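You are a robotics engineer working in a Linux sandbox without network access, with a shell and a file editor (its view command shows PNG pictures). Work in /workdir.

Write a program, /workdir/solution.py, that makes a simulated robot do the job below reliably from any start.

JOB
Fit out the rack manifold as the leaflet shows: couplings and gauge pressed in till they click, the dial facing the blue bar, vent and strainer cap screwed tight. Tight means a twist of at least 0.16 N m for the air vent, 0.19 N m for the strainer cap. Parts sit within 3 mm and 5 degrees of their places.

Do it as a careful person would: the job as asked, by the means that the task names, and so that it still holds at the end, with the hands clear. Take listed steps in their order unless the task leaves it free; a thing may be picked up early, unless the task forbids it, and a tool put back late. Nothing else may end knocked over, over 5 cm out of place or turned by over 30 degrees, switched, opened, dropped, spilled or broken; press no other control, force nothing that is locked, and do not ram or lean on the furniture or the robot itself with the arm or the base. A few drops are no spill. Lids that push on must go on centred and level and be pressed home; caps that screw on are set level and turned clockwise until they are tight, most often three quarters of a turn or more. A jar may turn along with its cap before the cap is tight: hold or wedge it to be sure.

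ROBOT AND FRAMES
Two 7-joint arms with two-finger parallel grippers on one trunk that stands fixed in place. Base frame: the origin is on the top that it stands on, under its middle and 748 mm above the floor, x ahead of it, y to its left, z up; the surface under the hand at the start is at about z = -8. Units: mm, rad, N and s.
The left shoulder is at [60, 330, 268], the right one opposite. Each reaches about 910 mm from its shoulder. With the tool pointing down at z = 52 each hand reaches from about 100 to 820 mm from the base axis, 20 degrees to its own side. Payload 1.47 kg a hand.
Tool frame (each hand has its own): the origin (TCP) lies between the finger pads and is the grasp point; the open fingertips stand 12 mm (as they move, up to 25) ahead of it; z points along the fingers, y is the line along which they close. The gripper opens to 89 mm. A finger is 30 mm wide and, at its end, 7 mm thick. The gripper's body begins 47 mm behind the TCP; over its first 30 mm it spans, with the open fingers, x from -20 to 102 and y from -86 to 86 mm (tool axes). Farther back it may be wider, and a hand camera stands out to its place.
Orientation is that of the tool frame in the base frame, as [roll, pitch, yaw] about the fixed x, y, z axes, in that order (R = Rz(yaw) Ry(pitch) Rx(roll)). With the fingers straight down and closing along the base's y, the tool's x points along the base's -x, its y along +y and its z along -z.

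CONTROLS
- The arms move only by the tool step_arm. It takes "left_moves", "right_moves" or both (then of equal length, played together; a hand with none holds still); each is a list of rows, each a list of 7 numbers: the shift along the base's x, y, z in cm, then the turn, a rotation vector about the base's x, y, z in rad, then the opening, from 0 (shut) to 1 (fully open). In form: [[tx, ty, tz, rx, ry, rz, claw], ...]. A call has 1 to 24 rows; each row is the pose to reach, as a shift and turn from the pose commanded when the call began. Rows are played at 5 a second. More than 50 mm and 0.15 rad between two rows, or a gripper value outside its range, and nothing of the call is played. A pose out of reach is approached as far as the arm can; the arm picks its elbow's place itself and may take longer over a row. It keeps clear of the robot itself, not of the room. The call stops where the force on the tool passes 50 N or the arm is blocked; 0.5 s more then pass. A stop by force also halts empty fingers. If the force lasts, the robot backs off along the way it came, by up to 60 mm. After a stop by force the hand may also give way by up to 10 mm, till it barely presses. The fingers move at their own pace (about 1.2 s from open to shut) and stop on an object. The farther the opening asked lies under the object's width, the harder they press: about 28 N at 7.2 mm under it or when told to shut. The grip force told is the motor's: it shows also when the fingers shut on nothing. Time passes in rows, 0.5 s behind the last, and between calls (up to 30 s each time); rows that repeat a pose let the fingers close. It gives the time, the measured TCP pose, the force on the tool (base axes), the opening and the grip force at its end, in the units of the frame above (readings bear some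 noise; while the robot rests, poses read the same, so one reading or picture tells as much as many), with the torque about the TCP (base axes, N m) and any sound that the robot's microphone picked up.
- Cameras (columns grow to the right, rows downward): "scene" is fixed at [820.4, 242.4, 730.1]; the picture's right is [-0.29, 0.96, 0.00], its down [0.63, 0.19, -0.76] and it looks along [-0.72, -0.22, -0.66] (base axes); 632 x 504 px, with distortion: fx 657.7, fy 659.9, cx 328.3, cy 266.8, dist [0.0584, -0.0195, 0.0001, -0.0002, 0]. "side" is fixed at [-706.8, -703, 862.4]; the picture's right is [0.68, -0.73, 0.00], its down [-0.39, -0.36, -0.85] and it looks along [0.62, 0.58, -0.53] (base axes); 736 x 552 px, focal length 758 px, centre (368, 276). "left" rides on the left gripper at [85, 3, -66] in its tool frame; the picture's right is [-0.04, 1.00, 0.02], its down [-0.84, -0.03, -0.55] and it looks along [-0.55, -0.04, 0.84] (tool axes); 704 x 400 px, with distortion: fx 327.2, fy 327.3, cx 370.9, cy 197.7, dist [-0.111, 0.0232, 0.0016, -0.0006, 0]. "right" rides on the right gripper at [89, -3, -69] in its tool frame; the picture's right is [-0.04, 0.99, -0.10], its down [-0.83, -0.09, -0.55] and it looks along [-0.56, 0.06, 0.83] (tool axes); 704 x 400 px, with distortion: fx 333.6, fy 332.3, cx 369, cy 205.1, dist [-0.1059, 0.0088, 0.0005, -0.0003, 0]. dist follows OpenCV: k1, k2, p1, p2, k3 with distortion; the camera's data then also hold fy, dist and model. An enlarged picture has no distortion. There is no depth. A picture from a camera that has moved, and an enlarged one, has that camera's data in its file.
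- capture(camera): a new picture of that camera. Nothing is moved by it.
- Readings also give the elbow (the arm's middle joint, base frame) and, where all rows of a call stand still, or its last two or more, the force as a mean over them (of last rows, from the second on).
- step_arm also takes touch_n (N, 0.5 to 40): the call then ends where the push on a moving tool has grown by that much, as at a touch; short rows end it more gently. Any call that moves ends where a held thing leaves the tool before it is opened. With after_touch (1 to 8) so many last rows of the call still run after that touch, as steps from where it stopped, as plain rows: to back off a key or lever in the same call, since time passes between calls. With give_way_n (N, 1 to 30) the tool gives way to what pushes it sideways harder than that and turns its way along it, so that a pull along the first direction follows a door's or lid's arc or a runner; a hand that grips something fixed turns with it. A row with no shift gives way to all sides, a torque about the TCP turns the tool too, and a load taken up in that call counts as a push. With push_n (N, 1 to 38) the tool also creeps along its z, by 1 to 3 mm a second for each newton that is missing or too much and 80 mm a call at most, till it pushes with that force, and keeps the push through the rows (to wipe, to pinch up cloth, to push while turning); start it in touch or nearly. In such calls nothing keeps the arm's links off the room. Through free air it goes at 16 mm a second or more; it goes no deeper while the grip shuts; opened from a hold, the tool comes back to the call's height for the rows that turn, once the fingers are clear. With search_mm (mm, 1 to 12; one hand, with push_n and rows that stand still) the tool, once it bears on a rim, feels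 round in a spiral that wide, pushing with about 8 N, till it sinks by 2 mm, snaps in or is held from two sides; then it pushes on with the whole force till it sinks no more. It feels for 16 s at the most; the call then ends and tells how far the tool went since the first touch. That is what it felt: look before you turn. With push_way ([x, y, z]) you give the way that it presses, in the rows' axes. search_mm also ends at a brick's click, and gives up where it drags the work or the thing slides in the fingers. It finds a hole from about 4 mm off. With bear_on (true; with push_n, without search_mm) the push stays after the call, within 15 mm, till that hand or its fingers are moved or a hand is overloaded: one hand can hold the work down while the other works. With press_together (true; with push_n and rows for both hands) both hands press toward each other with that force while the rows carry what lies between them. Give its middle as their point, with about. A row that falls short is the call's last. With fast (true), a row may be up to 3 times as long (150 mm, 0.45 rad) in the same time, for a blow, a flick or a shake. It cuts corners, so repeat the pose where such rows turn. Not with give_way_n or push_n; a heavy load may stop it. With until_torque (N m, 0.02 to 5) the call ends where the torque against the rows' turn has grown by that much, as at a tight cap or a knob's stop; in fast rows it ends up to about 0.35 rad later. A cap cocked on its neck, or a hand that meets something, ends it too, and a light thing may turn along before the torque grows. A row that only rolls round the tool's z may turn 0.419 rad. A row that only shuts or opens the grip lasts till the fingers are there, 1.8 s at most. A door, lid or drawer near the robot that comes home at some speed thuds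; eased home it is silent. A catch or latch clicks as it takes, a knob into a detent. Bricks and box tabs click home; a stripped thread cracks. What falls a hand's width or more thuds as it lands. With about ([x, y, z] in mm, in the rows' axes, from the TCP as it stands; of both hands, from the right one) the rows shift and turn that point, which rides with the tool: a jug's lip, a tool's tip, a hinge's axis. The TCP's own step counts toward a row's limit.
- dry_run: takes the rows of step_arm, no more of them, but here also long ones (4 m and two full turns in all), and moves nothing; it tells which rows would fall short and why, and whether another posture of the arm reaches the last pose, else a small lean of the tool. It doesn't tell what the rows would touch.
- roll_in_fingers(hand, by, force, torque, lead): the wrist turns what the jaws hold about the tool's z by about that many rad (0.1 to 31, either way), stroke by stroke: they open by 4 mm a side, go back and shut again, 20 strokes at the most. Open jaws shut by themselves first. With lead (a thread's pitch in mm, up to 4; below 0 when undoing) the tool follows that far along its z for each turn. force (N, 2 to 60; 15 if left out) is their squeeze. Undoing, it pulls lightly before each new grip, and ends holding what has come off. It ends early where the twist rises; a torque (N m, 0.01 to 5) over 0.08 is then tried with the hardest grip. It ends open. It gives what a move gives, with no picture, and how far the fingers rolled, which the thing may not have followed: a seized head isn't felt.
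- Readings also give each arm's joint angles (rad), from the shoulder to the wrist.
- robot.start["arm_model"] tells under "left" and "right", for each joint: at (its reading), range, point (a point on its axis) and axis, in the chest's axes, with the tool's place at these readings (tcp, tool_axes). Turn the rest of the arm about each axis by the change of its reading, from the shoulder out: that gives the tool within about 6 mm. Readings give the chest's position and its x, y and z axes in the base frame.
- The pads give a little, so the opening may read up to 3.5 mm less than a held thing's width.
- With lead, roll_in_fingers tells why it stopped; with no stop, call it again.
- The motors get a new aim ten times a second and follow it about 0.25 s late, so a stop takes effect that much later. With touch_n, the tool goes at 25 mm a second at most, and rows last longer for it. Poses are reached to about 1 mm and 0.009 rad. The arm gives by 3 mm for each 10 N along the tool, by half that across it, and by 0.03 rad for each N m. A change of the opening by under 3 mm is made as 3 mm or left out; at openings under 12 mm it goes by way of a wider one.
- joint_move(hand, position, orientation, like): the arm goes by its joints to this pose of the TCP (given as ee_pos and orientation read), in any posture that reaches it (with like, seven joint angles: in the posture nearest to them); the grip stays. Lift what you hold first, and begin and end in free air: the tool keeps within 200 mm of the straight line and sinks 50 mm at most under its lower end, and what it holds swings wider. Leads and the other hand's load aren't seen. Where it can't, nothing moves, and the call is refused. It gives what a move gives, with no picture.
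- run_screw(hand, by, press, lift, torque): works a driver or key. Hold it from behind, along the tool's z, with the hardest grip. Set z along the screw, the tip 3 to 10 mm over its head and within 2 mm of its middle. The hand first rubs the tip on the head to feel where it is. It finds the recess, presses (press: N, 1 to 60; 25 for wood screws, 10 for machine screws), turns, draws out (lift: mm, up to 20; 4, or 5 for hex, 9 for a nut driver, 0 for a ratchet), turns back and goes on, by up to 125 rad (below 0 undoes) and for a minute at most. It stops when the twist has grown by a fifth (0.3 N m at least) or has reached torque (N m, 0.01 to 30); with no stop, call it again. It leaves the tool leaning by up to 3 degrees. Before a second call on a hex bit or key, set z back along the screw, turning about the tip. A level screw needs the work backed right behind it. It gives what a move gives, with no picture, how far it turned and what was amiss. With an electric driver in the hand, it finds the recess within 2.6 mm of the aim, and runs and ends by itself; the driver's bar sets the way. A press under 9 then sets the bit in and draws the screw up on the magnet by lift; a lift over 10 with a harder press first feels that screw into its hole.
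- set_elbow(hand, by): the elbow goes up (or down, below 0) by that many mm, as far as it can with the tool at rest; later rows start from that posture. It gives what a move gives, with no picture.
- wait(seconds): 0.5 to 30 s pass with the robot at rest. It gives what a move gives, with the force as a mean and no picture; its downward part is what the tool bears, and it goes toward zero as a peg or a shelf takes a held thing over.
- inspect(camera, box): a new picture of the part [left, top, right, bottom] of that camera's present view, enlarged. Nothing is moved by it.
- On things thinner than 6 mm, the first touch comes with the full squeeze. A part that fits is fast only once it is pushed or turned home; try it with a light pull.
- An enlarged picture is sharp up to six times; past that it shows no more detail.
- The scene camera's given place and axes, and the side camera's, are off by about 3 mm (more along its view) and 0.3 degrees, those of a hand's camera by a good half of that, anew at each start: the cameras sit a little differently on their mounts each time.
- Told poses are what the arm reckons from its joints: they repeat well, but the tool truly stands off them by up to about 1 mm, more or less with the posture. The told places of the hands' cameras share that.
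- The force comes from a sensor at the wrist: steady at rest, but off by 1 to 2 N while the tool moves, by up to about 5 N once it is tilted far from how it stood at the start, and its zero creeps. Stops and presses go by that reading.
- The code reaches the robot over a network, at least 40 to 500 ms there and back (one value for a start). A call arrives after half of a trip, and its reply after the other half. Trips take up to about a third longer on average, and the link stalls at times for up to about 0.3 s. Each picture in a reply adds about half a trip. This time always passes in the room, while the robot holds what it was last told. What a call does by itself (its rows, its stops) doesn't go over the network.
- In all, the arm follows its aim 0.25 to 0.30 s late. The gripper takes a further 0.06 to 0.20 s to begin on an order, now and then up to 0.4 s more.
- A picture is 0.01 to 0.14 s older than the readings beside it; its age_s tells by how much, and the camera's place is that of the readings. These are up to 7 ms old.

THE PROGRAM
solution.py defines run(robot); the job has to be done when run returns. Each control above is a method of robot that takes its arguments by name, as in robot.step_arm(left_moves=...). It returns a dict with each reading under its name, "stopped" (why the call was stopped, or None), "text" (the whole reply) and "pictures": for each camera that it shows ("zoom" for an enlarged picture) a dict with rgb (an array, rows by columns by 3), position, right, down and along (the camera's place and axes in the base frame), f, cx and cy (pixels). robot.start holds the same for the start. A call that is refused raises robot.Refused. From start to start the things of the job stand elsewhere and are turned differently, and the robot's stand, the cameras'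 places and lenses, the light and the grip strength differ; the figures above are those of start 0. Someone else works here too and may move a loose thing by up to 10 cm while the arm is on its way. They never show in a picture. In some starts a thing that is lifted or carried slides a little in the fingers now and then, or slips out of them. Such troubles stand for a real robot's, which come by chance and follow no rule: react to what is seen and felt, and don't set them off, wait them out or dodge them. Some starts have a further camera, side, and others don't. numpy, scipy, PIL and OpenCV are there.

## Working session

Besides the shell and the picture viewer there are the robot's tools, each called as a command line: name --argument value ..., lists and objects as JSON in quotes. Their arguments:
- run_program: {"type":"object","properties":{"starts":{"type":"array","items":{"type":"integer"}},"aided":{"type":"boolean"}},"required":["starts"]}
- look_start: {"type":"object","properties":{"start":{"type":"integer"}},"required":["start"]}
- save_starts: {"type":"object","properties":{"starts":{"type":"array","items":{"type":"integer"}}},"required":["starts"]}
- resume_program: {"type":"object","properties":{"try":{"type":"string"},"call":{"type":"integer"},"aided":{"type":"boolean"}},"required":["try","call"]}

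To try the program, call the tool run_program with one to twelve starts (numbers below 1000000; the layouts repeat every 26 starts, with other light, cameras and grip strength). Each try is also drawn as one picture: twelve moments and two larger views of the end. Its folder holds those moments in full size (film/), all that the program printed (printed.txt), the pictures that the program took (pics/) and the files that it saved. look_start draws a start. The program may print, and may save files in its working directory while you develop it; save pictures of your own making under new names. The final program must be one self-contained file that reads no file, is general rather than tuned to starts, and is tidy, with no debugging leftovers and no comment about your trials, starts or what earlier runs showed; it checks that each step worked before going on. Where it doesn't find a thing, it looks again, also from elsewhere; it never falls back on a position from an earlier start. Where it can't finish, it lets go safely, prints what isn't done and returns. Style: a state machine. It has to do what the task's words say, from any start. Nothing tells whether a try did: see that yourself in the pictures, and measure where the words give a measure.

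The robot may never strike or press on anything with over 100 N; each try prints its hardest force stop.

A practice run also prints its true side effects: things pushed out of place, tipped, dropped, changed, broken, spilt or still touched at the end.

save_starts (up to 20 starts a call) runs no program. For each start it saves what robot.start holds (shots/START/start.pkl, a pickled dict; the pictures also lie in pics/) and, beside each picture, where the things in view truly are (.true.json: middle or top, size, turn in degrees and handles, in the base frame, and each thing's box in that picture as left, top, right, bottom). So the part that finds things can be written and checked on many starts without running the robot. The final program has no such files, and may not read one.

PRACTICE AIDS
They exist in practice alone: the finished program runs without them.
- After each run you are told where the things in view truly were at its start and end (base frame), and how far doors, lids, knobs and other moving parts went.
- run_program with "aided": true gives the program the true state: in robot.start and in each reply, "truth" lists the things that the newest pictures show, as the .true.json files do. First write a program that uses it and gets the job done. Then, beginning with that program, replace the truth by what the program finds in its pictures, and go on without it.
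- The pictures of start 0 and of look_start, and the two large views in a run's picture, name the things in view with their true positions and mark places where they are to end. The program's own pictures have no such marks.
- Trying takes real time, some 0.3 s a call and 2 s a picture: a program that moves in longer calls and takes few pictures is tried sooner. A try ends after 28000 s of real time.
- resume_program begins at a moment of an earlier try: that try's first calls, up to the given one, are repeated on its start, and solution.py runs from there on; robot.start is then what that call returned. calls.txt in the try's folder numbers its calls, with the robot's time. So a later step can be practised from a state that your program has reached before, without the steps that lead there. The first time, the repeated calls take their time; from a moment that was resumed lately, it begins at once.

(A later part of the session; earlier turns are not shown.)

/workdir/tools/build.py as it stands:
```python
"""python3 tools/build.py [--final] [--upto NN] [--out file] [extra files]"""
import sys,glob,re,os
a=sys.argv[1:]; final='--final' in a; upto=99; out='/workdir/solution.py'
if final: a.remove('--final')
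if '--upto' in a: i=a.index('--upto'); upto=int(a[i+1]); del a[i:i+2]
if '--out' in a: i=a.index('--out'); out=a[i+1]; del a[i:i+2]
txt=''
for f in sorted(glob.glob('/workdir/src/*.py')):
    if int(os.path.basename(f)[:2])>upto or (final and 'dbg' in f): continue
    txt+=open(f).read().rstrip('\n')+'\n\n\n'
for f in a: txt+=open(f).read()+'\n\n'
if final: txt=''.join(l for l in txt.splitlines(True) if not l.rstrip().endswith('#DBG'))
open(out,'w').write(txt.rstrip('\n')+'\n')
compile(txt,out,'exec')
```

```bash
cd /workdir && cat src/75_grips.py
```

```text
# ----------------------------------------------------------------------------
# Choice of grips, hands and resting places
# ----------------------------------------------------------------------------
BENCH_GAP = 1.5  # between the fingers and the bench, in a grip on a lying part
LEAST_SPARE = 8.0  # by which the jaws are opened wider than a part
LIFT = 70.0
NO_WAY_ON = 30.0  # the cost of a resting place from which no hand can take a part to its port


@dataclass
class Grip:
    hold: np.ndarray  # the tool's pose in the part's frame
    width: float
    cost: float
    way_out: np.ndarray = None  # in the part's frame; straight up if there is none

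    def lowest(self, axis, spare=0.0):
        """How far the fingertips come down along an axis of the part's frame."""
        corners = [(x, side * ((self.width + spare) / 2 + 7), tip_reach(self.width))
                   for x in (-PAD_HALF_WIDTH, PAD_HALF_WIDTH) for side in (-1, 1)]
        return (carry(self.hold, corners) @ axis).min()

    @property
    def leaves_foot_free(self):
        return self.hold[2, 2] < 0.1 and self.lowest(UP) > 6


def pinches(part):
    """Where a lying part can be pinched: the point, the closing line, the width, and a cost."""
    kind, found = part.kind, []
    for rank, (along, width) in enumerate(kind.side_grips):
        rolls = (0,) if kind.head else (0, -0.22, 0.22)
        found += [(along * UP, turn(roll * UP) @ EY, width, 0.25 * rank + 3 * abs(roll)) for roll in rolls]
    if kind.head:
        ways = [(kind.head[0], turn(angle * EX) @ EY, 2 * kind.head[1]) for angle in (-0.5, -0.25, 0.25, 0.5)]
        found += [(along * UP, line, width, 0.3 + abs(line[2])) for along, line, width in ways]
    else:
        found += [(kind.length / 2 * UP + aside * EY, UP, kind.length, 1 + abs(aside) / 10) for aside in (0, -5, 5, -9, 9)]
    return [(point * part.scale, line, width * part.scale, cost) for point, line, width, cost in found]


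def side_grips(part):
    """Grips on a lying part, as deep as the bench allows, with the pinch in the middle of the pads' low end."""
    grips = []
    for point, line, width, cost in pinches(part):
        down, across = unit(line * line[0] - EX), unit(np.cross(EX, line))
        for lean in np.radians([0, 20, -20, 35, -35, 45, -45, 55, -55, 64, -64]):
            way = np.cos(lean) * down + np.sin(lean) * across
            for side in (-1, 1):
                grip = Grip(pose_of(axes_from(way, np.cross(side * line, way)), point), width,
                            cost + 0.2 * abs(lean) + 2 * max(abs(lean) - 1, 0))
                depth = (part.kind.girth * part.scale - BENCH_GAP + grip.lowest(EX, 12)) / -down[0]
                corner = tip_reach(width) * way + depth * down
                edge = np.cos(lean) * across - np.sin(lean) * down
                cuts = [corner + end * PAD_HALF_WIDTH * edge for end in (-1, 1)]
                cuts = [cut - (way if cut @ down > 0 else edge) * (cut @ down) / ((way if cut @ down > 0 else edge) @ down)
                        for cut in cuts]
                grip.hold[:3, 3] += depth * down - np.mean(cuts, 0)
                if norm(cuts[1] - cuts[0]) > 2 * abs(point[1]) + 7:
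                    grips.append(grip)
    return grips


def top_grip(part, angle, lean=0.0, shallow=False):
    """A grip on a standing part from above; the more it leans, the nearer to the pads' low corner."""
    low, width = np.multiply(part.kind.top_grip, part.scale)
    low = max(low, part.scale * part.kind.length - 7) if shallow else low
    axes = turn(angle * UP) @ turn(lean * EY) @ axes_from(-UP, EX)
    aside = np.clip(50 * lean, -10, 10)
    height = low + (PAD_HALF_WIDTH - abs(aside)) * abs(np.sin(lean)) * (not shallow)
    return Grip(pose_of(axes, height * UP - axes @ [aside, 0, tip_reach(width)]), width, 2.5 * abs(lean) + 2 * shallow)


def top_angles(part):
    return around(2) + np.pi / 2 if part.kind.head else around(16)


def grips_on(part):
    """The grips on a part as it rests, the cheapest first."""
    if part.rest == "lying":
        grips = side_grips(part)
    else:
        grips = [top_grip(part, angle, lean, shallow) for angle in top_angles(part)
                 for lean in (0, -0.2, 0.2, -0.5, 0.5, -0.8, 0.8)
                 for shallow in (False, True)[:2 if part.kind in (RED, BLUE) else 1]]
    return sorted(grips, key=lambda grip: grip.cost)


def varied_grips(part, pinch, numbers):
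    """Holds around a pinch, their ways out and their costs: one for each row of eight numbers from -1 to 1."""
    (point, line, width), up = pinch, part.pose[2, :3]
    roll, skew, lean, slant, side, *place = numbers.T[..., None]
    down = unit(line * (line @ up) - up)
    rolls = 0 if part.kind.head else 0.5 if part.rest == "lying" else np.pi
    frames = turn(rolls * roll * UP) @ turn(0.4 * skew * down) @ axes_from(down, np.cross(line, down))
    holds = np.tile(np.eye(4), (len(numbers), 1, 1))
    holds[:, :3, :3] = frames @ turn(1.3 * lean * EY) @ turn(np.pi * (side > 0) * UP)
    on_pad = np.hstack(place) * [12, 2.5, 5.5] + [0, 0, tip_reach(width) - 9]
    holds[:, :3, 3] = point - (holds[:, :3, :3] @ on_pad[..., None])[..., 0]
    costs = 2 + 2 * np.abs(frames[:, :, 1] @ up) + 0.5 * (lean ** 2 + skew ** 2 + place[0] ** 2 + place[2])[:, 0]
    return holds, -(frames @ turn(np.abs(slant) * lean * EY))[:, :, 2], costs


@dataclass
class Approach:
    """A pose of a hand, and the posture from which it comes straight down onto it."""
    hand: str
    pose: np.ndarray
    posture: np.ndarray
    lift: np.ndarray  # the shift from the pose to where the hand is in that posture
    opening: float
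    cost: float
    index: int  # of the pose among those that were offered
    grip: Grip = None

    @property
    def above(self):
        return shifted(self.pose, self.lift)

    @property
    def way_up(self):
        """The hand's shift for each mm that it rises."""
        return self.lift / self.lift[2]


@dataclass
class Plan:
    part: Part
    pick: Approach
    port: str  # None where the part is first to be put down elsewhere
    cost: float


def cheapest(options):
    return min(filter(None, options), key=lambda option: option.cost, default=None)


class Tactics:
    def __init__(self, rig, room, failed=(), leeway=0.0):
        self.rig, self.room, self.failed, self.leeway = rig, room, list(failed), leeway

    def planner(self, hand, opening, without=None):
        return Planner(self.rig, hand, self.room.solids(without), opening, other_parked=True, leeway=self.leeway)

    def approaches(self, hand, poses, opening, without, costs=0.0, lifts=LIFT * UP, enough=np.inf):
        """The best approach to each of the poses that the hand can reach, the cheapest first."""
        poses = np.reshape(poses, (-1, 4, 4))
        planner = self.planner(hand, opening, without)
        gaps = Planner(self.rig, hand, self.room.things(without), opening).tool_gap(poses, 12.0)
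        gaps = np.minimum(gaps, planner.column_gap(poses))
        lifts = np.broadcast_to(lifts, (len(poses), 3))
        costs = costs + 2 * ramp(gaps, 4, 0) + ramp(gaps, 12, 0)
        for failed in self.failed:
            alike = (norm((poses - failed.pose)[:, :3, 3]) < 12) & (norm(turn_between(poses, failed.pose)) < 0.3)
            costs = costs + 2.0 * alike * (failed.hand == hand)
        untried = [k for k in np.argsort(costs) if gaps[k] > 0]
        found = {}
        while untried and len(found) < enough:
            batch, untried = np.array(untried[:32]), untried[32:]
            index, postures, cost = planner.reach(poses[batch], lifts[batch])
            index, cost = batch[index], cost + planner.effort(postures) + costs[batch[index]]
            for row in np.argsort(cost):
                k = index[row]
                found.setdefault(k, Approach(hand, poses[k], postures[row], lifts[k], opening, cost[row], k))
        return sorted(found.values(), key=lambda approach: approach.cost)

    def picks(self, part, grips, hands=HANDS):
        """Some good approaches that take a part by one of the grips, the cheapest first."""
        found = {}
        for hand in hands:
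            for width in {grip.width for grip in grips}:
                alike = [grip for grip in grips if grip.width == width]
                poses = [part.pose @ grip.hold for grip in alike]
                lifts = [LIFT * (UP if grip.way_out is None else part.pose[:3, :3] @ grip.way_out) for grip in alike]
                for spare, cost in ((17, 0.0), (LEAST_SPARE, 1.2)):
                    costs = [grip.cost + cost for grip in alike]
                    for approach in self.approaches(hand, poses, width + spare, part, costs, lifts, enough=6):
                        approach.grip = alike[approach.index]
                        key = hand, width, approach.index
                        found[key] = cheapest([found.get(key), approach])
        return sorted(found.values(), key=lambda pick: pick.cost)

    def odd_grips(self, part):
        """Grips on a part that is hemmed in, found by trial. They are good enough to take it to a freer place."""
        kind, grips, chance = part.kind, [], np.random.default_rng(len(self.failed))
        places = [(along, EY, width) for along, width in kind.side_grips]
        places += [(kind.length / 2, UP, kind.length)] if part.rest == "lying" and not kind.head else []
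        for along, line, width in places:
            pinch = along * part.scale * UP, line, width * part.scale
            planner = self.planner(HANDS[0], pinch[2] + LEAST_SPARE)
            numbers = chance.uniform(-1, 1, (500, 8))
            for spread in (0.3, 0.2, 0.1, 0.05, 0):
                holds, ways, costs = varied_grips(part, pinch, numbers)
                poses = np.repeat(holds[:, None], 4, 1)
                poses[:, :, :3, 3] += ways[:, None] * [[0], [12], [30], [55]]
                poses = part.pose @ poses.reshape(-1, 4, 4)
                gaps = np.minimum(planner.tool_gap(poses, 2.5), planner.column_gap(poses)).reshape(-1, 4).min(1)
                best = np.argsort(costs / 4 - gaps)[:25]
                numbers = np.clip(numbers[best].repeat(8, 0) + chance.normal(0, spread, (200, 8)), -1, 1)
            grips += [Grip(holds[k], pinch[2], costs[k] + 2.5 - gaps[k], ways[k]) for k in best if gaps[k] > 0]
            DBG.log("ODD", along, gaps[best[[0, -1]]])  #DBG
        return grips

    def depth(self, part, grip):
        """How deep a part is led into its port before the hand lets go."""
        return min(part.kind.entry * part.scale, grip.lowest(UP) - 2)

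    def insertions(self, hand, part, grip, port):
        """The approaches that set a held part into its port."""
        seat = self.room.manifold.mouth(port) - self.depth(part, grip) * UP
        angles = self.room.manifold.numbers[3] + around(16)
        poses = [pose_of(turn(angle * UP), seat) @ grip.hold for angle in angles]
        return self.approaches(hand, poses, grip.width + 10, part, 0.6 * ramp(grip.hold[2, 2], -0.6, 0))

    def direct(self, part, port):
        """The best plan in which one hand takes the part and sets it into its port; or None."""
        best = None
        grips = [grip for grip in grips_on(part) if grip.leaves_foot_free]
        for hand in HANDS:
            for pick in self.picks(part, grips, [hand])[:8]:
                if not best or pick.cost + 0.8 < best.cost:
                    insertion = cheapest(self.insertions(hand, part, pick.grip, port))
                    best = cheapest([best, insertion and Plan(part, pick, port, pick.cost + insertion.cost)])
        return best

    def from_above(self, part, grips, opening):
        found = []
        for hand in HANDS:
            found += self.approaches(hand, [part.pose @ grip.hold for grip in grips], opening, part,
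                                     [grip.cost for grip in grips], 50 * UP)
        for approach in found:
            approach.grip = grips[approach.index]
        return sorted(found, key=lambda approach: approach.cost)

    def grasps_in_port(self, part, spare):
        """The approaches of either hand that take a part which stands in its port."""
        grips = [top_grip(part, angle) for angle in top_angles(part)]
        return self.from_above(part, grips, grips[0].width + spare)

    def presses(self, part):
        """The approaches of either hand that set the shut fingertips on a part which stands in its port."""
        place = (part.kind.length * part.scale + tip_reach(0)) * UP
        return self.from_above(part, [Grip(pose_of(axes_from(-UP, level(angle)), place), 0, 0) for angle in top_angles(part)], 0)

    def free_roll(self, approach, part):
        """How far the hand can turn about the vertical from the pose of an approach: clockwise, and the other way."""
        planner = self.planner(approach.hand, approach.opening, part)
        joints = planner.arm.solve(approach.pose[None], approach.posture[None])[0]
        angles = np.arange(0, 6.2, 0.05)
        ranges = []
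        for way in (1, -1):
            postures = joints + way * planner.arm.sense * angles[:, None] * np.eye(7)[6]
            clear = (planner.gap(postures) > 0) & (np.abs(postures[:, 6]) < planner.arm.high[6] - 0.25)
            ranges.append(angles[max(np.argmin(clear) - 1, 0)])
        return ranges

    def turns_in_port(self, part, angle):
        """Approaches, each with the turn (clockwise) that takes a part in its port nearest to `angle`; the best first."""
        options = []
        for approach in self.grasps_in_port(part, 18):
            ahead, back = self.free_roll(approach, part)
            for wanted in (angle, angle - 2 * np.pi * np.sign(angle)):
                possible = np.clip(wanted, -back, ahead)
                options.append((approach.cost + 0.3 * abs(wanted) + 6 * abs(wanted - possible) ** 0.5, approach, possible))
        return [option[1:] for option in sorted(options, key=lambda option: option[0])]

    def free_places(self, part, count=8):
        """Roomy places on the bench within easy reach, well apart from each other."""
        room = self.room
        places = room.cells[::5, ::5][room.bare[::5, ::5]]
        spans = np.array([norm((places - arm.shoulder)[:, :2]) for arm in self.rig.arms.values()])
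        space = clearance(room.things(part) + room.plates, (places + 5 * UP)[:, None], 0.0, 110.0)
        merit = np.where(space > 50, space - 0.15 * np.abs(spans - 450).sum(0), -np.inf)
        found = []
        while len(found) < count and np.isfinite(merit.max()):
            found.append(places[merit.argmax()])
            merit[norm(places - found[-1]) < 90] = -np.inf
        return found

    def rests(self, part, rest):
        """The part as it could be put down at free places, and what it would cost to take it on to its port."""
        port = next(port for port, kind in STEPS.items() if kind is part.kind and port not in self.room.in_ports)
        rests = [resting(part.kind, part.scale, rest, place, angle, part.kind.length / 2)
                 for place in self.free_places(part) for angle in around(8)]
        onward = np.full(len(rests), NO_WAY_ON)
        grips = [top_grip(part, np.pi / 2, lean) for lean in (0, -0.5, 0.5)]
        if rest == "lying":
            grips = [grip for grip in side_grips(part) if grip.hold[2, 2] < -0.5 and grip.hold[0, 0] > 0][:2]
        for hand in HANDS:
            for grip in grips:
                insertions = self.insertions(hand, part, grip, port) if grip.cost + 3 < onward.min() else []
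                poses = [rested.pose @ grip.hold for rested in rests] if insertions else []
                for approach in self.approaches(hand, poses, grip.width + 40, part, grip.cost) if poses else []:
                    onward[approach.index] = min(onward[approach.index], approach.cost + insertions[0].cost)
        return rests, onward

    def put_downs(self, hand, part, grip, rests, onward):
        return self.approaches(hand, [rest.pose @ grip.hold for rest in rests], grip.width + 17, part, onward, enough=1)

    def relay(self, part):
        """The best plan in which the part is put down where it is easier to take; or None."""
        picks = self.picks(part, grips_on(part))
        if not picks or picks[0].cost > 6:
            picks += self.picks(part, self.odd_grips(part))
        picks = sorted(picks, key=lambda pick: pick.cost)[:8]
        rests = self.rests(part, part.rest) if picks else None
        best = None
        for pick in picks:
            if not best or best.cost > NO_WAY_ON:
                down = cheapest(self.put_downs(pick.hand, part, pick.grip, *rests))
                best = cheapest([best, down and Plan(part, pick, None, pick.cost + down.cost)])
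        return best

    def plan_for(self, port):
        """The plan that brings a part to a port, or to a better place, or takes another one out of its way; or None."""
        parts = [part for part in self.room.loose if part.kind is STEPS[port]]
        best = cheapest(self.direct(part, port) for part in parts)
        if not best or best.cost > 6:
            best = cheapest([best, *map(self.relay, parts)])
        for leeway in (5, 10):
            best = best or cheapest(map(Tactics(self.rig, self.room, self.failed, leeway).relay, parts))
        spans = {near: min(norm(near.centre - part.centre) for part in parts) for near in self.room.loose}
        for near in sorted(spans, key=spans.get):
            if not best and 0 < spans[near] < 130:
                best = self.relay(near)
        return best

    def will_be_hemmed_in(self, part):
        """Whether a loose part will be much harder to take once the ports before its own are filled."""
        last = max(index for index, kind in enumerate(STEPS.values()) if kind is part.kind)
        costs = []
        for filled in (list(STEPS)[:last], []):
            room = copy(self.room)
            room.loose, room.in_ports = [part], {port: room.seated(port) for port in filled}
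            costs.append(min((pick.cost for pick in Tactics(self.rig, room).picks(part, grips_on(part))), default=np.inf))
            if costs[0] < 4:
                return False
        DBG.log("HEMMED", part.kind.name, part.centre, np.array(costs))  #DBG
        return costs[0] > costs[1] + 1.5
```

```bash
cd /workdir && cat src/85_hands.py src/90_job.py
```

```text
# ----------------------------------------------------------------------------
# Taking, setting and fastening
# ----------------------------------------------------------------------------
SQUEEZE = 12.0  # how far under a part's width the jaws are told to shut
LIGHT_PUSH = 6.0  # N
HARDEST_PRESS = 42.0  # N
THREAD_PITCH = 1.2
LARGEST_SLIP = 4.5


class Misplaced(Setback):
    """A part is not where it was taken to be."""


@dataclass
class Load:
    hand: str
    part: Part
    grip: Grip
    rest: str  # how the part rested when it was taken
    opening: float  # as it read then


class Handler:
    """The movements near the parts. Each starts above its place, and `withdraw` leads back there."""

    def __init__(self, rig, room, scout):
        self.rig, self.room, self.scout = rig, room, scout
        self.load = None
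        self.approach = None

    def go(self, approach):
        rig, hand = self.rig, approach.hand
        self.approach = approach
        if self.load:
            balls = self.load.part.placed(inverse(self.load.grip.hold)).balls() + [0, 0, 0, 6]
            self.scout.go(hand, approach.posture, approach.above, balls)
            return
        planner = Planner(rig, hand, self.room.solids(), approach.opening)
        if abs(rig.jaws[hand] - approach.opening) > 0.5 and planner.gap(rig.joints(hand)[None])[0] > 3:
            rig.set_jaws(hand, approach.opening)
        self.scout.go(hand, approach.posture, approach.above)
        if abs(rig.opening(hand) - approach.opening) > 2:
            rig.set_jaws(hand, approach.opening)

    def withdraw(self, gently=False):
        """Lifts the hand straight up to where its approach began. Tells whether nothing held it back."""
        approach, self.approach = self.approach, None
        offset = (approach.above - self.rig.aim[approach.hand])[:3, 3]
        if norm(offset - offset[2] * approach.way_up) < 25 and offset[2] > 2:
            goal = shifted(self.rig.aim[approach.hand], offset[2] * approach.way_up)
            if not gently:
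                self.rig.move(approach.hand, goal, step=15)
            elif self.rig.glide(approach.hand, goal, step=2, touch_n=2 * LIGHT_PUSH):
                self.approach = approach
        return not self.approach

    def come_near(self, hand, goal, height, way_up=UP):
        """Comes down through what should be free air to `height` above a pose."""
        for stage, step in ((height + 12, 5), (height, 3)):
            for _ in range(3):
                before = self.rig.height(hand)
                if not self.rig.lower(hand, goal, stage * way_up, step):
                    break
                if before - self.rig.height(hand) < 2.5:
                    raise Misplaced(f"the {hand} hand met something on its way down")
                step = 1.5

    def feel_for(self, hand, goal, beyond):
        """Goes gently down to `beyond` under a pose. Gives the height above it of the first touch; or None."""
        zero = self.rig.force(hand)
        if not self.rig.lower(hand, goal, -beyond * UP, 1.0):
            return None
        return self.rig.height(hand) - goal[2, 3] + 0.1 * (self.rig.force(hand) - zero)[2]

    def shut_on(self, hand, width):
        self.rig.set_jaws(hand, width - SQUEEZE)
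        if not width - 5 < self.rig.opening(hand) < width + 3:
            raise Misplaced(f"the {hand} jaws read {self.rig.opening(hand):.0f} mm instead of {width:.0f} mm")

    def note_load(self, hand, part, grip):
        self.load = Load(hand, part, grip, part.rest, self.rig.opening(hand))
        self.room.forget(part)
        self.room.carried.append(part)

    def held_part(self):
        """The held part, placed where the hand has it now."""
        self.load.part.pose = self.rig.pose(self.load.hand) @ inverse(self.load.grip.hold)
        return self.load.part

    def forget_load(self):
        self.room.forget(self.held_part())
        self.load = None

    def holds(self):
        """Whether the jaws still bear on something."""
        return self.rig.opening(self.load.hand) > self.rig.jaws[self.load.hand] + 2.5

    def check_load(self):
        """Makes sure, by the jaws and by the hand's camera, that the load sits as it should."""
        hand, part = self.load.hand, self.held_part()
        if abs(self.rig.opening(hand) - self.load.opening) > 3:
            raise Setback(f"the {part.kind.name} has slipped")
        view = self.rig.look(hand)
        slip, match = slip_seen(view, self.room.cover(view), part, self.rig.pose(hand))
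        DBG.held(self, "slip %.1f match %.2f" % (slip, match))  #DBG
        if abs(slip) > LARGEST_SLIP:
            raise Setback(f"the {part.kind.name} sits {abs(slip):.0f} mm off in the fingers")

    def take(self, part, approach, exactly):
        """Shuts the jaws on a loose part. To take a lying one exactly, the fingertips first feel for the bench."""
        rig, hand, grip = self.rig, approach.hand, approach.grip
        goal = part.pose @ grip.hold
        rig.move(hand, shifted(goal, approach.lift))
        if exactly and part.rest == "lying":
            spare = part.centre[2] - self.room.bench + Grip(grip.hold, rig.opening(hand), 0).lowest(EX)
            self.come_near(hand, goal, 4 - spare)
            error = self.feel_for(hand, shifted(goal, -spare * UP), 4.0)
            DBG.log("BENCH error", error)  #DBG
            rig.lower(hand, goal, (error or 0) * UP, 2)
        else:
            self.come_near(hand, goal, 0, approach.way_up)
        self.shut_on(hand, grip.width)
        DBG.log("TAKE miss", carry(inverse(goal), rig.pose(hand)[:3, 3]), "width", rig.opening(hand), grip.width)  #DBG
        self.note_load(hand, part, grip)

    def let_go(self):
        hand, opening = self.load.hand, self.rig.opening(self.load.hand)
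        self.forget_load()
        self.rig.set_jaws(hand, opening + 3)
        self.rig.set_jaws(hand, max(opening + 7, self.approach.opening))

    def put_down(self, approach):
        hand = approach.hand
        for height, step in ((25, 5), (4, 2), (-4, 1)):
            self.rig.lower(hand, approach.pose, height * UP, step)
        self.let_go()

    def set_down_here(self):
        """Lowers the load till it touches whatever is under it, and lets go."""
        rig, hand = self.rig, self.load.hand
        self.forget_load()
        with suppress(Setback):
            rig.glide(hand, shifted(rig.aim[hand], (self.room.bench - rig.height(hand)) * UP), 4, touch_n=TOUCH)
        rig.set_jaws(hand, rig.opening(hand) + 10)
        rig.rise(hand, LIFT)

    def sink(self, hand, goal, zero, push):
        """Lets the held part sink as far as a push takes it. Gives how far the hand stays above `goal`."""
        rig = self.rig
        for _ in range(8):
            rig.bear(hand, push, zero, self.held_part().at(0))
            short, borne = rig.height(hand) - goal[2, 3], (rig.force(hand) - zero)[2]
            DBG.log("SINK", short, rig.force(hand) - zero, (rig.pose(hand) - goal)[:2, 3])  #DBG
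            if short < -4 or borne > push - 1.5:
                break
            if short > 8 and borne < TOUCH:
                rig.glide(hand, shifted(rig.aim[hand], -short * UP), 1.5, touch_n=TOUCH)
        if not self.holds():
            raise Setback(f"the {self.load.part.kind.name} has slipped")
        return short

    def push_home(self, hand, zero, contact, pushes):
        """Bears down ever harder, till a click is heard."""
        for push in pushes:
            if not self.rig.clicked:
                self.rig.bear(hand, push, zero, contact)
                DBG.log("PUSH", push, self.rig.height(hand), self.rig.force(hand) - zero, self.rig.clicked)  #DBG
        self.rig.bear(hand, 15, zero, contact)
        self.rig.bear(hand, TOUCH, zero, contact)

    def stays_in(self, hand, zero, contact):
        """Tries what the jaws hold with a light pull."""
        start = self.rig.aim[hand]
        self.rig.bear(hand, -LIGHT_PUSH, zero, contact)
        pull = (zero - self.rig.force(hand))[2]
        DBG.log("PULL", pull)  #DBG
        self.rig.glide(hand, start, step=2.5, rest=2)
        return pull > 0.4 * LIGHT_PUSH

    def set_in(self, approach, depth):
        """Leads the held part `depth` mm into the port under it. Tells whether it could also be clicked home."""
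        rig, hand, goal, part = self.rig, approach.hand, approach.pose, self.load.part
        kind = part.kind
        self.come_near(hand, goal, depth + 8)
        self.check_load()
        zero, rig.clicked = rig.force(hand), False
        short = self.feel_for(hand, goal, 3.0)
        DBG.log("SET", kind.name, "depth", depth, "short", short, (rig.pose(hand) - goal)[:3, 3])  #DBG
        for reach in (4, 7) if kind.twist else (0, 4, 7):
            felt = reach and "sank" in rig.search(hand, reach, 8)
            for push in kind.entry_pushes:
                short = self.sink(hand, goal, zero, push)
                if short < 1:
                    break
            DBG.log("ENTERED", reach, felt, short)  #DBG
            if short < 7 if felt else not kind.twist and short < max(0.4 * depth, 3):
                break
        else:
            raise Setback(f"the {kind.name} does not go into its port")
        foot = self.held_part().at(0)
        if kind in (RED, BLUE) and self.load.grip.lowest(UP) > (kind.entry + kind.travel) * part.scale + 5:
            self.push_home(hand, zero, foot, (14, 18, 22, 25, 26))
        home = rig.clicked and self.stays_in(hand, zero, foot)
        rig.bear(hand, 1.0, zero, foot)
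        return home

    def press(self, part, approach):
        """Presses a part down with the shut fingers till it clicks. Gives how far its top is then above home."""
        rig, hand = self.rig, approach.hand
        travel = part.kind.travel * part.scale
        self.come_near(hand, approach.pose, part.kind.entry + 2)
        zero = rig.force(hand)
        high = self.feel_for(hand, approach.pose, travel + 3)
        DBG.log("PRESS", part.kind.name, "high", high)  #DBG
        if high is None or high > 0.7 * part.kind.entry:
            raise Misplaced(f"the {part.kind.name} does not stand in its port")
        self.push_home(hand, zero, part.at(part.kind.length), (*np.arange(10, HARDEST_PRESS, 4), *[HARDEST_PRESS] * 3))
        DBG.log("PRESSED", rig.height(hand) - approach.pose[2, 3] + travel)  #DBG
        return rig.height(hand) - approach.pose[2, 3] + travel

    def grasp_in_port(self, part, approach):
        """Shuts the jaws on a part in its port, centred on it. Gives the force that reads as none."""
        rig, hand = self.rig, approach.hand
        self.come_near(hand, approach.pose, 0)
        zero = rig.force(hand)
        self.shut_on(hand, approach.grip.width)
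        rig.bear(hand, 2.0, zero, part.centre)
        return zero

    def roll(self, hand, angle, pace=0.3, sink=0.0, **options):
        """Turns the hand about its own axis, clockwise as seen from behind. Gives how far it got, and if it was stopped."""
        rig = self.rig
        start, before = rig.aim[hand], rig.pose(hand)
        shares = np.linspace(0, 1, int(abs(angle) / pace) + 2)[1:]
        poses = [start @ pose_of(turn(share * angle * UP), share * sink * UP) for share in shares]
        stopped = rig.follow(hand, poses + poses[-1:] * 2, **options)
        return angle / 2 + wrap(heading((inverse(before) @ rig.pose(hand))[:3, 0]) - angle / 2), stopped

    def tighten(self, hand, twist, slack, room_to_turn):
        """Turns on in small steps till the torque is well over `twist`. Gives how far it turned and the torque."""
        angle = torque = 0.0
        for _ in range(12):
            step = np.clip(1.6 * twist - torque, 0.03, 0.08)
            if torque > 1.5 * twist or angle + step > room_to_turn:
                break
            self.roll(hand, step, 0.02)
            angle, torque = angle + step, self.rig.torque(hand)[2] - slack
            DBG.log("TIGHTEN", angle, torque)  #DBG
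        return angle, torque

    def screw(self, part, approach, ahead, back):
        """Screws a part in, by strokes that keep within the given angles, till it takes its twist."""
        rig, hand, kind = self.rig, approach.hand, part.kind
        slack = rig.torque(hand)[2]
        zero = self.grasp_in_port(part, approach)
        angle = total = 0.0
        while total < 3.5 * np.pi * kind.travel / THREAD_PITCH:
            if ahead - angle < min(0.8, (ahead + back) / 2):
                rig.set_jaws(hand, approach.opening)
                angle += self.roll(hand, -back - angle, 0.4)[0]
                slack = rig.torque(hand)[2]
                self.shut_on(hand, approach.grip.width)
            if norm(rig.force(hand) - zero) > LIGHT_PUSH:
                rig.bear(hand, 2.0, zero, part.centre)
            stroke = ahead - angle
            gone, stopped = self.roll(hand, stroke, 0.2, stroke * THREAD_PITCH / (2 * np.pi), until_torque=0.6 * kind.twist)
            DBG.log("STROKE", gone, total + gone, rig.force(hand) - zero, rig.torque(hand)[2] - slack)  #DBG
            more, torque = self.tighten(hand, kind.twist, slack, stroke - gone) if stopped else (0, 0)
            angle, total = angle + gone + more, total + max(gone + more, 0.3)
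            if torque > 1.2 * kind.twist:
                DBG.log("SCREWED", total)  #DBG
                rig.set_jaws(hand, approach.opening)
                return
        raise Misplaced(f"the {kind.name} turns without getting tight")
# ----------------------------------------------------------------------------
# The job
# ----------------------------------------------------------------------------
MOST_ATTEMPTS = 20  # fresh plans and setbacks together, for each step


class Job:
    """A state machine: each state is a method that returns the next state."""

    def __init__(self, robot):
        self.rig = Rig(robot)
        self.room = Room(self.rig)
        self.scout = Scout(self.rig, self.room)
        self.tactics = Tactics(self.rig, self.room)
        self.handler = Handler(self.rig, self.room, self.scout)
        self.done = set()
        self.attempts = dict.fromkeys((None, *STEPS), 0)
        self.setbacks = {}  # the last one of each step
        self.port = None  # of the present step
        self.part = None  # that is being worked on
        self.is_home = False  # whether that part has clicked home already
        self.plan = None
        self.to_move_early = []

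    def run(self):
        state = self.survey
        while state:
            DBG.log("STATE", state.__name__, self.port)  #DBG
            try:
                state = state()
            except Setback as setback:
                DBG.log("SETBACK", type(setback).__name__, setback)  #DBG
                self.setbacks[self.port] = setback
                self.attempts[self.port] += 1
                hopeless = self.attempts[self.port] > MOST_ATTEMPTS + 4
                state = None if state == self.finish else self.finish if hopeless else self.recover
        for port in STEPS:
            if port not in self.done:
                print(f"Not done: {port} ({self.setbacks.get(port, 'not reached')})")

    def survey(self):
        for hand in HANDS:
            self.rig.jaws[hand] = 0
            self.rig.rise(hand, max(0, 380 - self.rig.height(hand)))
        self.scout.survey()
        self.to_move_early = [part for part in self.room.loose if self.tactics.will_be_hemmed_in(part)]
        DBG.note("room", numbers=self.room.manifold.numbers, corr=self.rig.corrections, tones=self.rig.bench_tones)  #DBG
        return self.choose

    def choose(self):
        """Settles the next step, and the part and the grip for it."""
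        DBG.checkpoint(self)  #DBG
        room = self.room
        ports = [port for port in STEPS if port not in self.done and self.attempts[port] < MOST_ATTEMPTS
                 and (port != "cap" or "strainer" in self.done)]
        if not ports:
            return self.finish
        self.port, self.is_home = ports[0], False
        self.attempts[self.port] += 1
        if self.port in room.in_ports:
            self.part = room.in_ports[self.port]
            return self.fasten
        if not any(part.kind is STEPS[self.port] for part in room.loose):
            self.part = room.seated(self.port)
            return self.find
        self.plan = None
        while self.to_move_early and not self.plan:
            part = self.to_move_early.pop()
            self.plan = self.tactics.relay(part) if part in room.loose else None
        self.plan = self.plan or self.tactics.plan_for(self.port)
        if not self.plan:
            raise Setback(f"no hand can get at the {STEPS[self.port].name}")
        self.part = self.plan.part
        DBG.log("PLAN", self.part.kind.name, self.part.centre, self.part.rest, self.plan.pick.hand, self.plan.port, "cost", self.plan.cost, "z", self.plan.pick.grip.hold[:3, 2], "x", self.plan.pick.grip.hold[:3, 0], "open", self.plan.pick.opening)  #DBG
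        return self.pick

    def find(self):
        """Looks for a part that is not where it was taken to be: in its port, around that place, then all over."""
        kind, room = self.part.kind, self.room
        room.forget(self.part)
        if kind is STEPS[self.port] and norm(self.part.centre - room.manifold.mouth(self.port)) < 120:
            part = room.seated(self.port, heading(self.part.pose[:3, 0]))
            if self.scout.sees_in_port(part, self.port):
                self.part = room.in_ports[self.port] = part
                return self.retake
        if not self.scout.look_for(kind, self.part.centre):
            self.attempts[self.port] += MOST_ATTEMPTS // 3
            raise Setback(f"the {kind.name} was not found")
        return self.choose

    def pick(self):
        part, approach = self.part, self.plan.pick
        self.handler.go(approach)
        self.room.take_in([self.rig.look(approach.hand)], part.kind)
        DBG.true_miss(part)  #DBG
        pose = part.pose @ approach.grip.hold
        if part not in self.room.loose:
            raise Misplaced(f"the {part.kind.name} is not where it was")
        if norm((pose - approach.pose)[:3, 3]) > 8 or norm(turn_between(pose, approach.pose)) > 0.2:
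            raise Setback(f"the {part.kind.name} has moved")
        self.handler.take(part, approach, exactly=bool(self.plan.port))
        self.handler.withdraw()
        return self.insert if self.plan.port else self.put_down

    def retake(self):
        """Takes a part out of its port again to set it in anew, unless it stays there at a light pull."""
        part, handler = self.part, self.handler
        approach = self.go(self.tactics.grasps_in_port(part, 16))
        zero = handler.grasp_in_port(part, approach)
        if handler.stays_in(approach.hand, zero, part.centre):
            self.rig.set_jaws(approach.hand, approach.opening)
            handler.withdraw()
            return self.fasten
        handler.note_load(approach.hand, part, approach.grip)
        return self.insert if handler.withdraw(gently=True) else self.leave_in_port

    def put_down(self):
        """Lays the held part on a free place of the bench, from where it is easy to take."""
        load = self.handler.load
        rests, onward = self.tactics.rests(load.part, load.rest)
        approach = self.go(self.tactics.put_downs(load.hand, load.part, load.grip, rests, onward))
        self.handler.put_down(approach)
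        self.part.pose = rests[approach.index].pose
        self.room.loose.append(self.part)
        self.handler.withdraw()
        shown = self.room.take_in([self.rig.look(approach.hand)], self.part.kind)
        DBG.true_miss(self.part)  #DBG
        return self.choose if self.part in shown else self.find

    def insert(self):
        load = self.handler.load
        approach = self.go(self.tactics.insertions(load.hand, load.part, load.grip, self.port))
        self.handler.check_load()
        self.is_home = self.handler.set_in(approach, self.tactics.depth(load.part, load.grip))
        return self.leave_in_port

    def leave_in_port(self):
        if self.handler.load:
            self.handler.let_go()
        self.part = self.room.in_ports[self.port] = self.room.seated(self.port, heading(self.part.pose[:3, 0]))
        hand = self.handler.approach.hand  #DBG
        self.handler.withdraw()
        DBG.peek(self.rig, hand, self.part)  #DBG
        return self.fasten

    def fasten(self):
        kind = self.part.kind
        if kind is STRAINER or self.is_home:
            return self.step_done
        return self.screw if kind.twist else self.face_dial if kind.head else self.press

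    def press(self):
        high = self.handler.press(self.part, self.go(self.tactics.presses(self.part)))
        self.handler.withdraw()
        if not self.rig.clicked or high > 2.5:
            raise Misplaced(f"the {self.part.kind.name} did not click home")
        return self.step_done

    def screw(self):
        def strokes(approach):
            return np.minimum(self.tactics.free_roll(approach, self.part), 2.2)

        approaches = [way for way in self.tactics.grasps_in_port(self.part, 10)[:10] if strokes(way).sum() > 0.4]
        approach = self.go(sorted(approaches, key=lambda way: way.cost + 6 / strokes(way).sum()))
        self.handler.screw(self.part, approach, *strokes(approach))
        self.handler.withdraw()
        return self.step_done

    def face_dial(self):
        """Sees on which face of the gauge the dial is, and turns that face toward the blue bar."""
        part, handler = self.part, self.handler
        wanted = heading(-self.room.manifold.pose[:3, 1])
        for turns_made in range(5):
            if not self.scout.sees_dial_in_front(part):
                part.pose = turned(part.pose, np.pi * UP)
            angle = wrap(heading(part.pose[:3, 0]) - wanted)
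            DBG.log("DIAL off", angle)  #DBG
            if turns_made and abs(angle) < 0.02:
                return self.press
            turns = self.tactics.turns_in_port(part, angle)
            approach = self.go([way for way, _ in turns])
            angle = next(possible for way, possible in turns if way is approach)
            handler.grasp_in_port(part, approach)
            handler.roll(approach.hand, angle + turn_between(approach.pose, self.rig.pose(approach.hand))[2], 0.15)
            facing = (self.rig.pose(approach.hand) @ inverse(approach.grip.hold))[:3, 0]
            part.pose = self.room.seated(self.port, heading(facing)).pose
            self.rig.set_jaws(approach.hand, approach.opening)
            handler.withdraw()
        raise Setback("the dial does not face the blue bar")

    def step_done(self):
        part = self.part
        part.pose = shifted(part.pose, -part.kind.travel * part.scale * UP)
        DBG.peek(self.rig, min(HANDS, key=lambda hand: norm(self.rig.pose(hand)[:3, 3] - part.centre)), part)  #DBG
        self.done.add(self.port)
        return self.choose

    def recover(self):
        """Gets the hand clear after a setback."""
        handler = self.handler
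        if not self.port:
            return self.survey if self.attempts[None] < 3 else self.finish
        lost = isinstance(self.setbacks[self.port], Misplaced)
        if handler.load and not handler.holds():
            handler.forget_load()
            lost = True
        if handler.approach:
            self.tactics.failed.append(handler.approach)
            if not handler.load:
                self.rig.set_jaws(handler.approach.hand, handler.approach.opening)
            if not handler.withdraw(gently=bool(handler.load)):
                return self.leave_in_port
        return self.put_down if handler.load else self.find if lost else self.choose

    def finish(self):
        """Sets down what may still be held, and takes both hands away."""
        if self.handler.load:
            self.handler.set_down_here()
        for hand in HANDS:
            self.scout.park(hand)
        return None

    def go(self, approaches):
        """Brings a hand to the first of the approaches to which there is a clear way."""
        for approach in approaches[:5]:
            try:
                self.handler.go(approach)
            except NoWay:
                continue
            return approach
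        raise NoWay("no hand can get there")


def run(robot):
    if 1: return DBG.main(Job(robot))  #DBG
    Job(robot).run()
```

```bash
cd /workdir && ls tools exp runs | head -100; cat tools/ed.py tools/lg.sh tools/rooms.py tools/ctx.py tools/held.py
```

```text
exp:
b3.py
base.py
base2.py
e1.py
e10.py
e11.py
e12.py
e13.py
e2.py
e20.py
e21.py
e22.py
e23.py
e3.py
e4.py
e5.py
e6.py
e7.py
e8.py
e9.py
mk.sh
s1.py
s2.py

runs:
003_start0
005_start0
006_start0
007_start0
008_start0
009_start0
010_start0
011_start0
012_start0
013_start0
014_start0
015_start0
016_start0
017_start0
018_start0
019_start0
020_start0
021_start0
022_start0
023_start0
024_start0
025_start105
025_start107
025_start108
025_start110
025_start111
025_start115
025_start117
025_start119
025_start120
025_start123
025_start125
025_start129
026_start130
026_start136
026_start141
027_start131
027_start132
027_start133
027_start134
027_start135
027_start137
027_start138
027_start139
027_start140
027_start142
027_start143
027_start144
028_start145
028_start146
028_start147
028_start148
028_start149
028_start150
028_start151
028_start152
028_start153
028_start154
028_start155
029_start2
030_start14
030_start5
031_start5
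032_start0
033_start1
033_start17
033_start24
034_start160
034_start165

tools:
acc.py
acc2.py
build.py
def sub(f,a,b,n=1):
    import glob
    p=glob.glob('/workdir/src/%s*.py'%f)[0]; s=open(p).read(); assert s.count(a)>=1,(f,a); assert n!=1 or s.count(a)==1,('many',f,a); open(p,'w').write(s.replace(a,b))
def between(f,a,z,b):
    import glob
    p=glob.glob('/workdir/src/%s*.py'%f)[0]; s=open(p).read(); i=s.index(a); j=s.index(z,i+1) if z else len(s); open(p,'w').write(s[:i]+b+s[j:])
# lg.sh RUN [width] : log without the calls
d=$(ls -d /workdir/runs/${1:-}* | tail -1); grep -v '\]   \. ' $d/log.txt | grep -v '\] view \|\] manifold\|\] leaflet' | sed 's/ cpu[0-9]* real[0-9]*//' | cut -c1-${2:-200}
"""rebuild rooms from the survey runs, compare with truth; saves /tmp/room_N.pkl"""
import sys,time,glob; sys.path.insert(0,'/workdir/tools')
from off import *; from cam import *
g=lib(); globals().update(g)
NAME={'red coupling':'red port coupling','blue coupling':'blue port coupling','air vent':'air vent','strainer':'mesh strainer','strainer cap':'strainer cap','gauge':'push-in gauge'}
KINDS=list(dict.fromkeys(STEPS.values()))
def retone(vs,M):
    t={c:bench_tones([v for v in vs if v.camera==c],M.at(lattice([-450,-200],[450,120],12,0)).reshape(-1,3)) for c in {v.camera for v in vs}}
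    for v in vs: v.bench_tones=t[v.camera]
def build(st,verbose=False):
    vs,no=views(g,'0*_start%d'%st); r=[n for n in no if n['tag']=='room'][0]; vs=[v for v in vs if v.n<=r['n']]; M=Manifold(*r['numbers']); T=truths(vs)
    for v in vs: v.pose=v.told@r['corr'][v.camera]; v.bench_tones=r['tones'][v.camera]
    M,corr=adjust(M,vs,{}); rig=Rig(Fake(st%26)); room=Room(rig); room.set_manifold(M)
    retone(vs,M)
    hv=[v for v in vs if v.camera in HANDS]; far=[v for v in hv if v.eye[2]>340]; DBG.off='all' if verbose else 'quiet'
    for v in far: room.map_bench(v,room.cover(v))
    room.find_leaflet(); t0=time.time()
    room.take_in(hv)
    return room,T,(time.time()-t0)/len(hv)
def picture(room,T):
    im=np.zeros(room.bare.shape+(3,),np.uint8); im[room.bare]=(0,110,110)
    im[room.unknown[0].field<0]=(150,100,0); im[room.unknown[1].field<0]=(150,0,0); im[room.footprint(room.fixtures(),0)]=150
    im[room.footprint([s for p in room.loose for s in p.solids()],0)]=255
    return im[::-1,::-1][20:330,40:510].copy()
if __name__=='__main__':
    ims=[]; a=[int(x) for x in sys.argv[1:] if x!='-v']
    for st in a or range(130,145):
        room,T,dt=build(st,'-v' in sys.argv); left=list(room.loose); errs=[]; miss=[]
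        for t in T:
            c=[p for p in left if NAME[p.kind.name]==t['name'] and norm(p.centre-t['centre'])<10]
            if c: left.remove(c[0]); errs.append('%s%.1f'%(t['name'][0],norm(c[0].centre-t['centre'])))
            elif t['name'] in NAME.values(): miss.append((t['name'],t['centre'],t['tilt']))
        print(st,'%.1fs'%dt,*errs,'MISS' if miss else '',*miss)
        for p in left: print('    FP',p.kind.name,p.rest,p.centre.round(),np.array(p.marks))
        pickle.dump(dict(numbers=room.manifold.numbers,bare=room.bare,leaflet=[b.__dict__ for b in room.leaflet],loose=[(KINDS.index(p.kind),p.pose) for p in room.loose if p not in left]),open('/workdir/tools/room_%d.pkl'%(st%26),'wb'))
        ims.append(picture(room,T)); cv2.putText(ims[-1],str(st),(3,14),0,.5,(255,255,0),1)
    save(cv2.resize(vcat([hcat(ims[i:i+4]) for i in range(0,len(ims),4)]),None,fx=.8,fy=.8,interpolation=cv2.INTER_AREA))
from acc import *
def context(run):
    vs,no=views(g,run); r=[n for n in no if n['tag']=='room'][0]; M=Manifold(*r['numbers']); st=int(run.split('start')[1])
    room=Room(Rig(Fake(st%26))); room.set_manifold(M)
    for v in vs: v.pose=v.told@r['corr'][v.camera]; v.bench_tones=r['tones'][v.camera]
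    retone([v for v in vs if v.n<=r['n']],M); tn={v.camera:v.bench_tones for v in vs if v.n<=r['n']}
    for v in vs: v.bench_tones=tn[v.camera]
    return vs,no,room
def crop(v,c,reach=50,size=200,img=None):
    p=v.project(c); r=reach*v.focal[0]/v.depth(c); k=size/2/r; A=np.array([[k,0,size/2-p[0]*k],[0,k,size/2-p[1]*k]]); im=cv2.warpAffine(v.rgb if img is None else img,A,(size,size),flags=cv2.INTER_CUBIC)
    return im if im.ndim==3 else np.dstack([im]*3)
import sys; sys.path.insert(0,'/workdir/tools')
from acc import *
ims=[]
only=[a[2:] for a in sys.argv[1:] if a.startswith('k=')]
for run in [a for a in sys.argv[1:] if '=' not in a]:
    vs,no=views(g,run); r=[n for n in no if n['tag']=='check'][0]; M=Manifold(*r['numbers']); room=Room(Rig(Fake(2))); room.set_manifold(M); V={v.n:v for v in vs}
    for b in r['leaflet']: B=Box.__new__(Box); B.__dict__.update(b); room.leaflet.append(B)
    for v in vs: v.bench_tones=r['tones'][v.camera]
    for n in no:
        if n['tag']!='held' or (only and not any(o in n['kind'] for o in only)): continue
        v=V[n['n']]; K=[k for k in KINDS if k.name==n['kind']][0]; p=Part(K,M.scale,n['pose']); T=n['tool']; room.in_ports={k:Part(STEPS[k],M.scale,q) for k,q in n['ports'].items()}
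        cov=room.cover(v); d,m=slip_seen(v,cov,p,T); ts=[t for t in v.truth if t['name']==NAME[K.name]]
        t=min(ts,key=lambda t:norm(t['centre']-p.centre)) if ts else None; s=unit(p.centre-v.eye); B=np.array([np.cross(T[:3,1],s),s]).T
        print(n['n'],n['what'][:5],K.name[:12],'across %.1f match %.2f'%(d,m),'true(across,depth)',t and ((t['centre']-p.centre)@B).round(1),t and t['tilt'])
        ims.append(overlay(v,cov,p.placed(shifted(p.pose,d*B[:,0])),str(n['n'])))
save(vcat([hcat(ims[i:i+9]) for i in range(0,min(len(ims),36),9)]))
```

```bash
cd /workdir && cat tools/off.py tools/acc2.py; du -sh runs; df -h . | tail -1
```

```text
import pickle,subprocess,sys,numpy as np
def lib(*extra,upto=99):
    import os
    out='/tmp/lib_%d.py'%os.getpid()
    subprocess.check_call(['python3','/workdir/tools/build.py','--out',out,'--upto',str(upto),*extra])
    g={'__name__':'lib'}; exec(compile(open(out).read(),out,'exec'),g); g['DBG'].off='print'; g.pop('__name__'); return g
class Fake:
    class Refused(Exception): pass
    def __init__(s,i): s.start=pickle.load(open(f'/workdir/shots/{i}/start.pkl','rb'))
class Mock(Fake):
    """kinematic stand-in: no contact, pictures are the start's"""
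    def __init__(s,i,g):
        super().__init__(i); s.g=g; s.rig=g['Rig'](Fake(i)); s.r={k:v for k,v in s.start.items() if k!='pictures'}; s.r['stopped']=None
        s.cmd=dict(s.rig.aim)
    def put(s,h,q,T):
        s.r[h+'_joint angles']=q.tolist(); s.r[h+'_ee_pos']=T[:3,3].round(1).tolist(); s.r[h+'_orientation']=s.g['Rotation'].from_matrix(T[:3,:3]).as_euler('xyz').tolist(); s.cmd[h]=T
    def step_arm(s,**k):
        g=s.g
        for h in g['HANDS']:
            if h+'_moves' in k:
                T0=s.cmd[h]
                for row in k[h+'_moves']:
                    T=g['shifted'](g['turned'](T0,np.array(row[3:6])),np.array(row[:3])*10)
                    q,ok=s.rig.arms[h].solve(T[None],np.array([s.r[h+'_joint angles']])); s.put(h,q[0],T); s.r[h+'_width']=row[6]*88.7; s.r['time']+=.2
        return dict(s.r)
    def joint_move(s,hand,position,orientation,like):
        g=s.g; T=g['pose_of'](g['Rotation'].from_euler('xyz',orientation).as_matrix(),position)
        q,ok=s.rig.arms[hand].solve(T[None],np.array([like])); s.put(hand,q[0],T); s.r['time']+=2; return dict(s.r)
    def capture(s,camera): return dict(s.r,pictures=s.start['pictures'])
    def inspect(s,camera,box): return dict(s.r,pictures={'zoom':s.start['pictures'][camera]})
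    def wait(s,seconds): return dict(s.r)
def views(g,run):
    import glob,cv2
    d=pickle.load(open(sorted(glob.glob(f'/workdir/runs/{run}/dbg.pkl') or glob.glob(f'/workdir/runs/{run}*/dbg.pkl'))[-1],'rb')); out=[]
    for v in d['views']:
        V=g['View'].__new__(g['View']); V.__dict__.update(v); V.rgb=cv2.imdecode(v['png'],1); V.size=np.array(V.rgb.shape[1::-1]); V.robot_balls=v['balls'].astype(float); out.append(V)
    return out,d['notes']
def truths(vs):
    T={}
    for v in vs:
        for t in v.truth: T[t['name'],tuple(t['centre'])]=t
    return list(T.values())
"""accuracy of confirm_part on near views of unrolled parts; cached"""
from ctx import *
import os
RUNS=['0*_start%d'%s for s in range(130,156)]+['029_start2','030_start5','030_start14','033_start1','033_start17','033_start24','034_start160','034_start165']
def cases(runs=RUNS,per=3):
    for run in runs:
        vs,no,room=context(run); first={}; got={}
        for v in vs:
            if v.camera not in HANDS: continue
            for t in v.truth:
                if t['name'] not in KN or t['foot_top_z'][0]>room.bench+3 or 5<t['tilt']<85: continue
                p=true_parts(t,room.manifold.scale,room.bench)
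                if norm(v.eye-p.centre)>330 or not v.shows(p.centre,45) or unit(v.eye-p.centre)[2]<.65: continue
                if t['tilt']>45 and np.ptp(t['foot_top_z'])>2*p.kind.girth*p.scale+2.5: continue
                got.setdefault((t['name'],p.rest),[]).append((norm(v.eye-p.centre),v,p))
        for k,l in got.items():
            n=0
            for _,v,p in sorted(l,key=lambda x:x[0]):
                cov=room.cover(v)
                if patch_for(v,cov,p,1.5).judge(p)[0]<.85: continue
                yield run,room,v,cov,p; n+=1
                if n>=(8 if k==('push-in gauge','standing') else per): break
if __name__=='__main__':
    E={}; bad=[]; rng=np.random.default_rng(0)
    for a in sys.argv[1:]:
        if '=' in a: exec(a,g)
    ks=[a for a in sys.argv[1:] if '=' not in a]
    for run,room,v,cov,p in cases(per=2):
        if ks and not any(k in p.kind.name for k in ks): continue
        q=confirm_part(v,cov,p.placed(slide_on_bench(p,rng.choice([-1,1],3)*np.array([2.5,2.5,.17*(p.rest=='lying' or bool(p.kind.head))]))),room.fixtures()); tag='%s/%d '%(run.split('start')[1],v.n)
        if not q: bad.append((9,overlay(v,cov,p,tag+'none %s'%np.round(patch_for(v,cov,p,1.2).judge(p)[1:],2)))); E.setdefault((p.kind.name,p.rest),[]).append([np.nan]*3); continue
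        d=q.centre-p.centre; ax=p.pose[:3,2] if p.rest=='lying' else unit((v.eye-p.centre)*[1,1,0]); yaw=np.degrees(turn_between(p.pose,q.pose)[2])
        E.setdefault((p.kind.name,p.rest),[]).append([d@ax,d@np.cross(UP,ax),yaw]); bad.append((max(norm(d[:2]),abs(yaw)/2),overlay(v,cov,q,tag+'%.1f %.0f'%(norm(d),yaw))))
    for k,e in E.items(): e=np.array(e); print(k,len(e),'none',np.isnan(e[:,0]).sum(),'med',np.nanmedian(e,0),'p68',np.nanpercentile(np.abs(e),68,0),'max',np.nanmax(np.abs(e),0))
    bad.sort(key=lambda b:-b[0]); ims=[b[1] for b in bad[:21]]; save(vcat([hcat(ims[i:i+7]) for i in range(0,len(ims),7)]))
1.3G	runs
/dev/vda        252G  3.0G   79G   4% /
```

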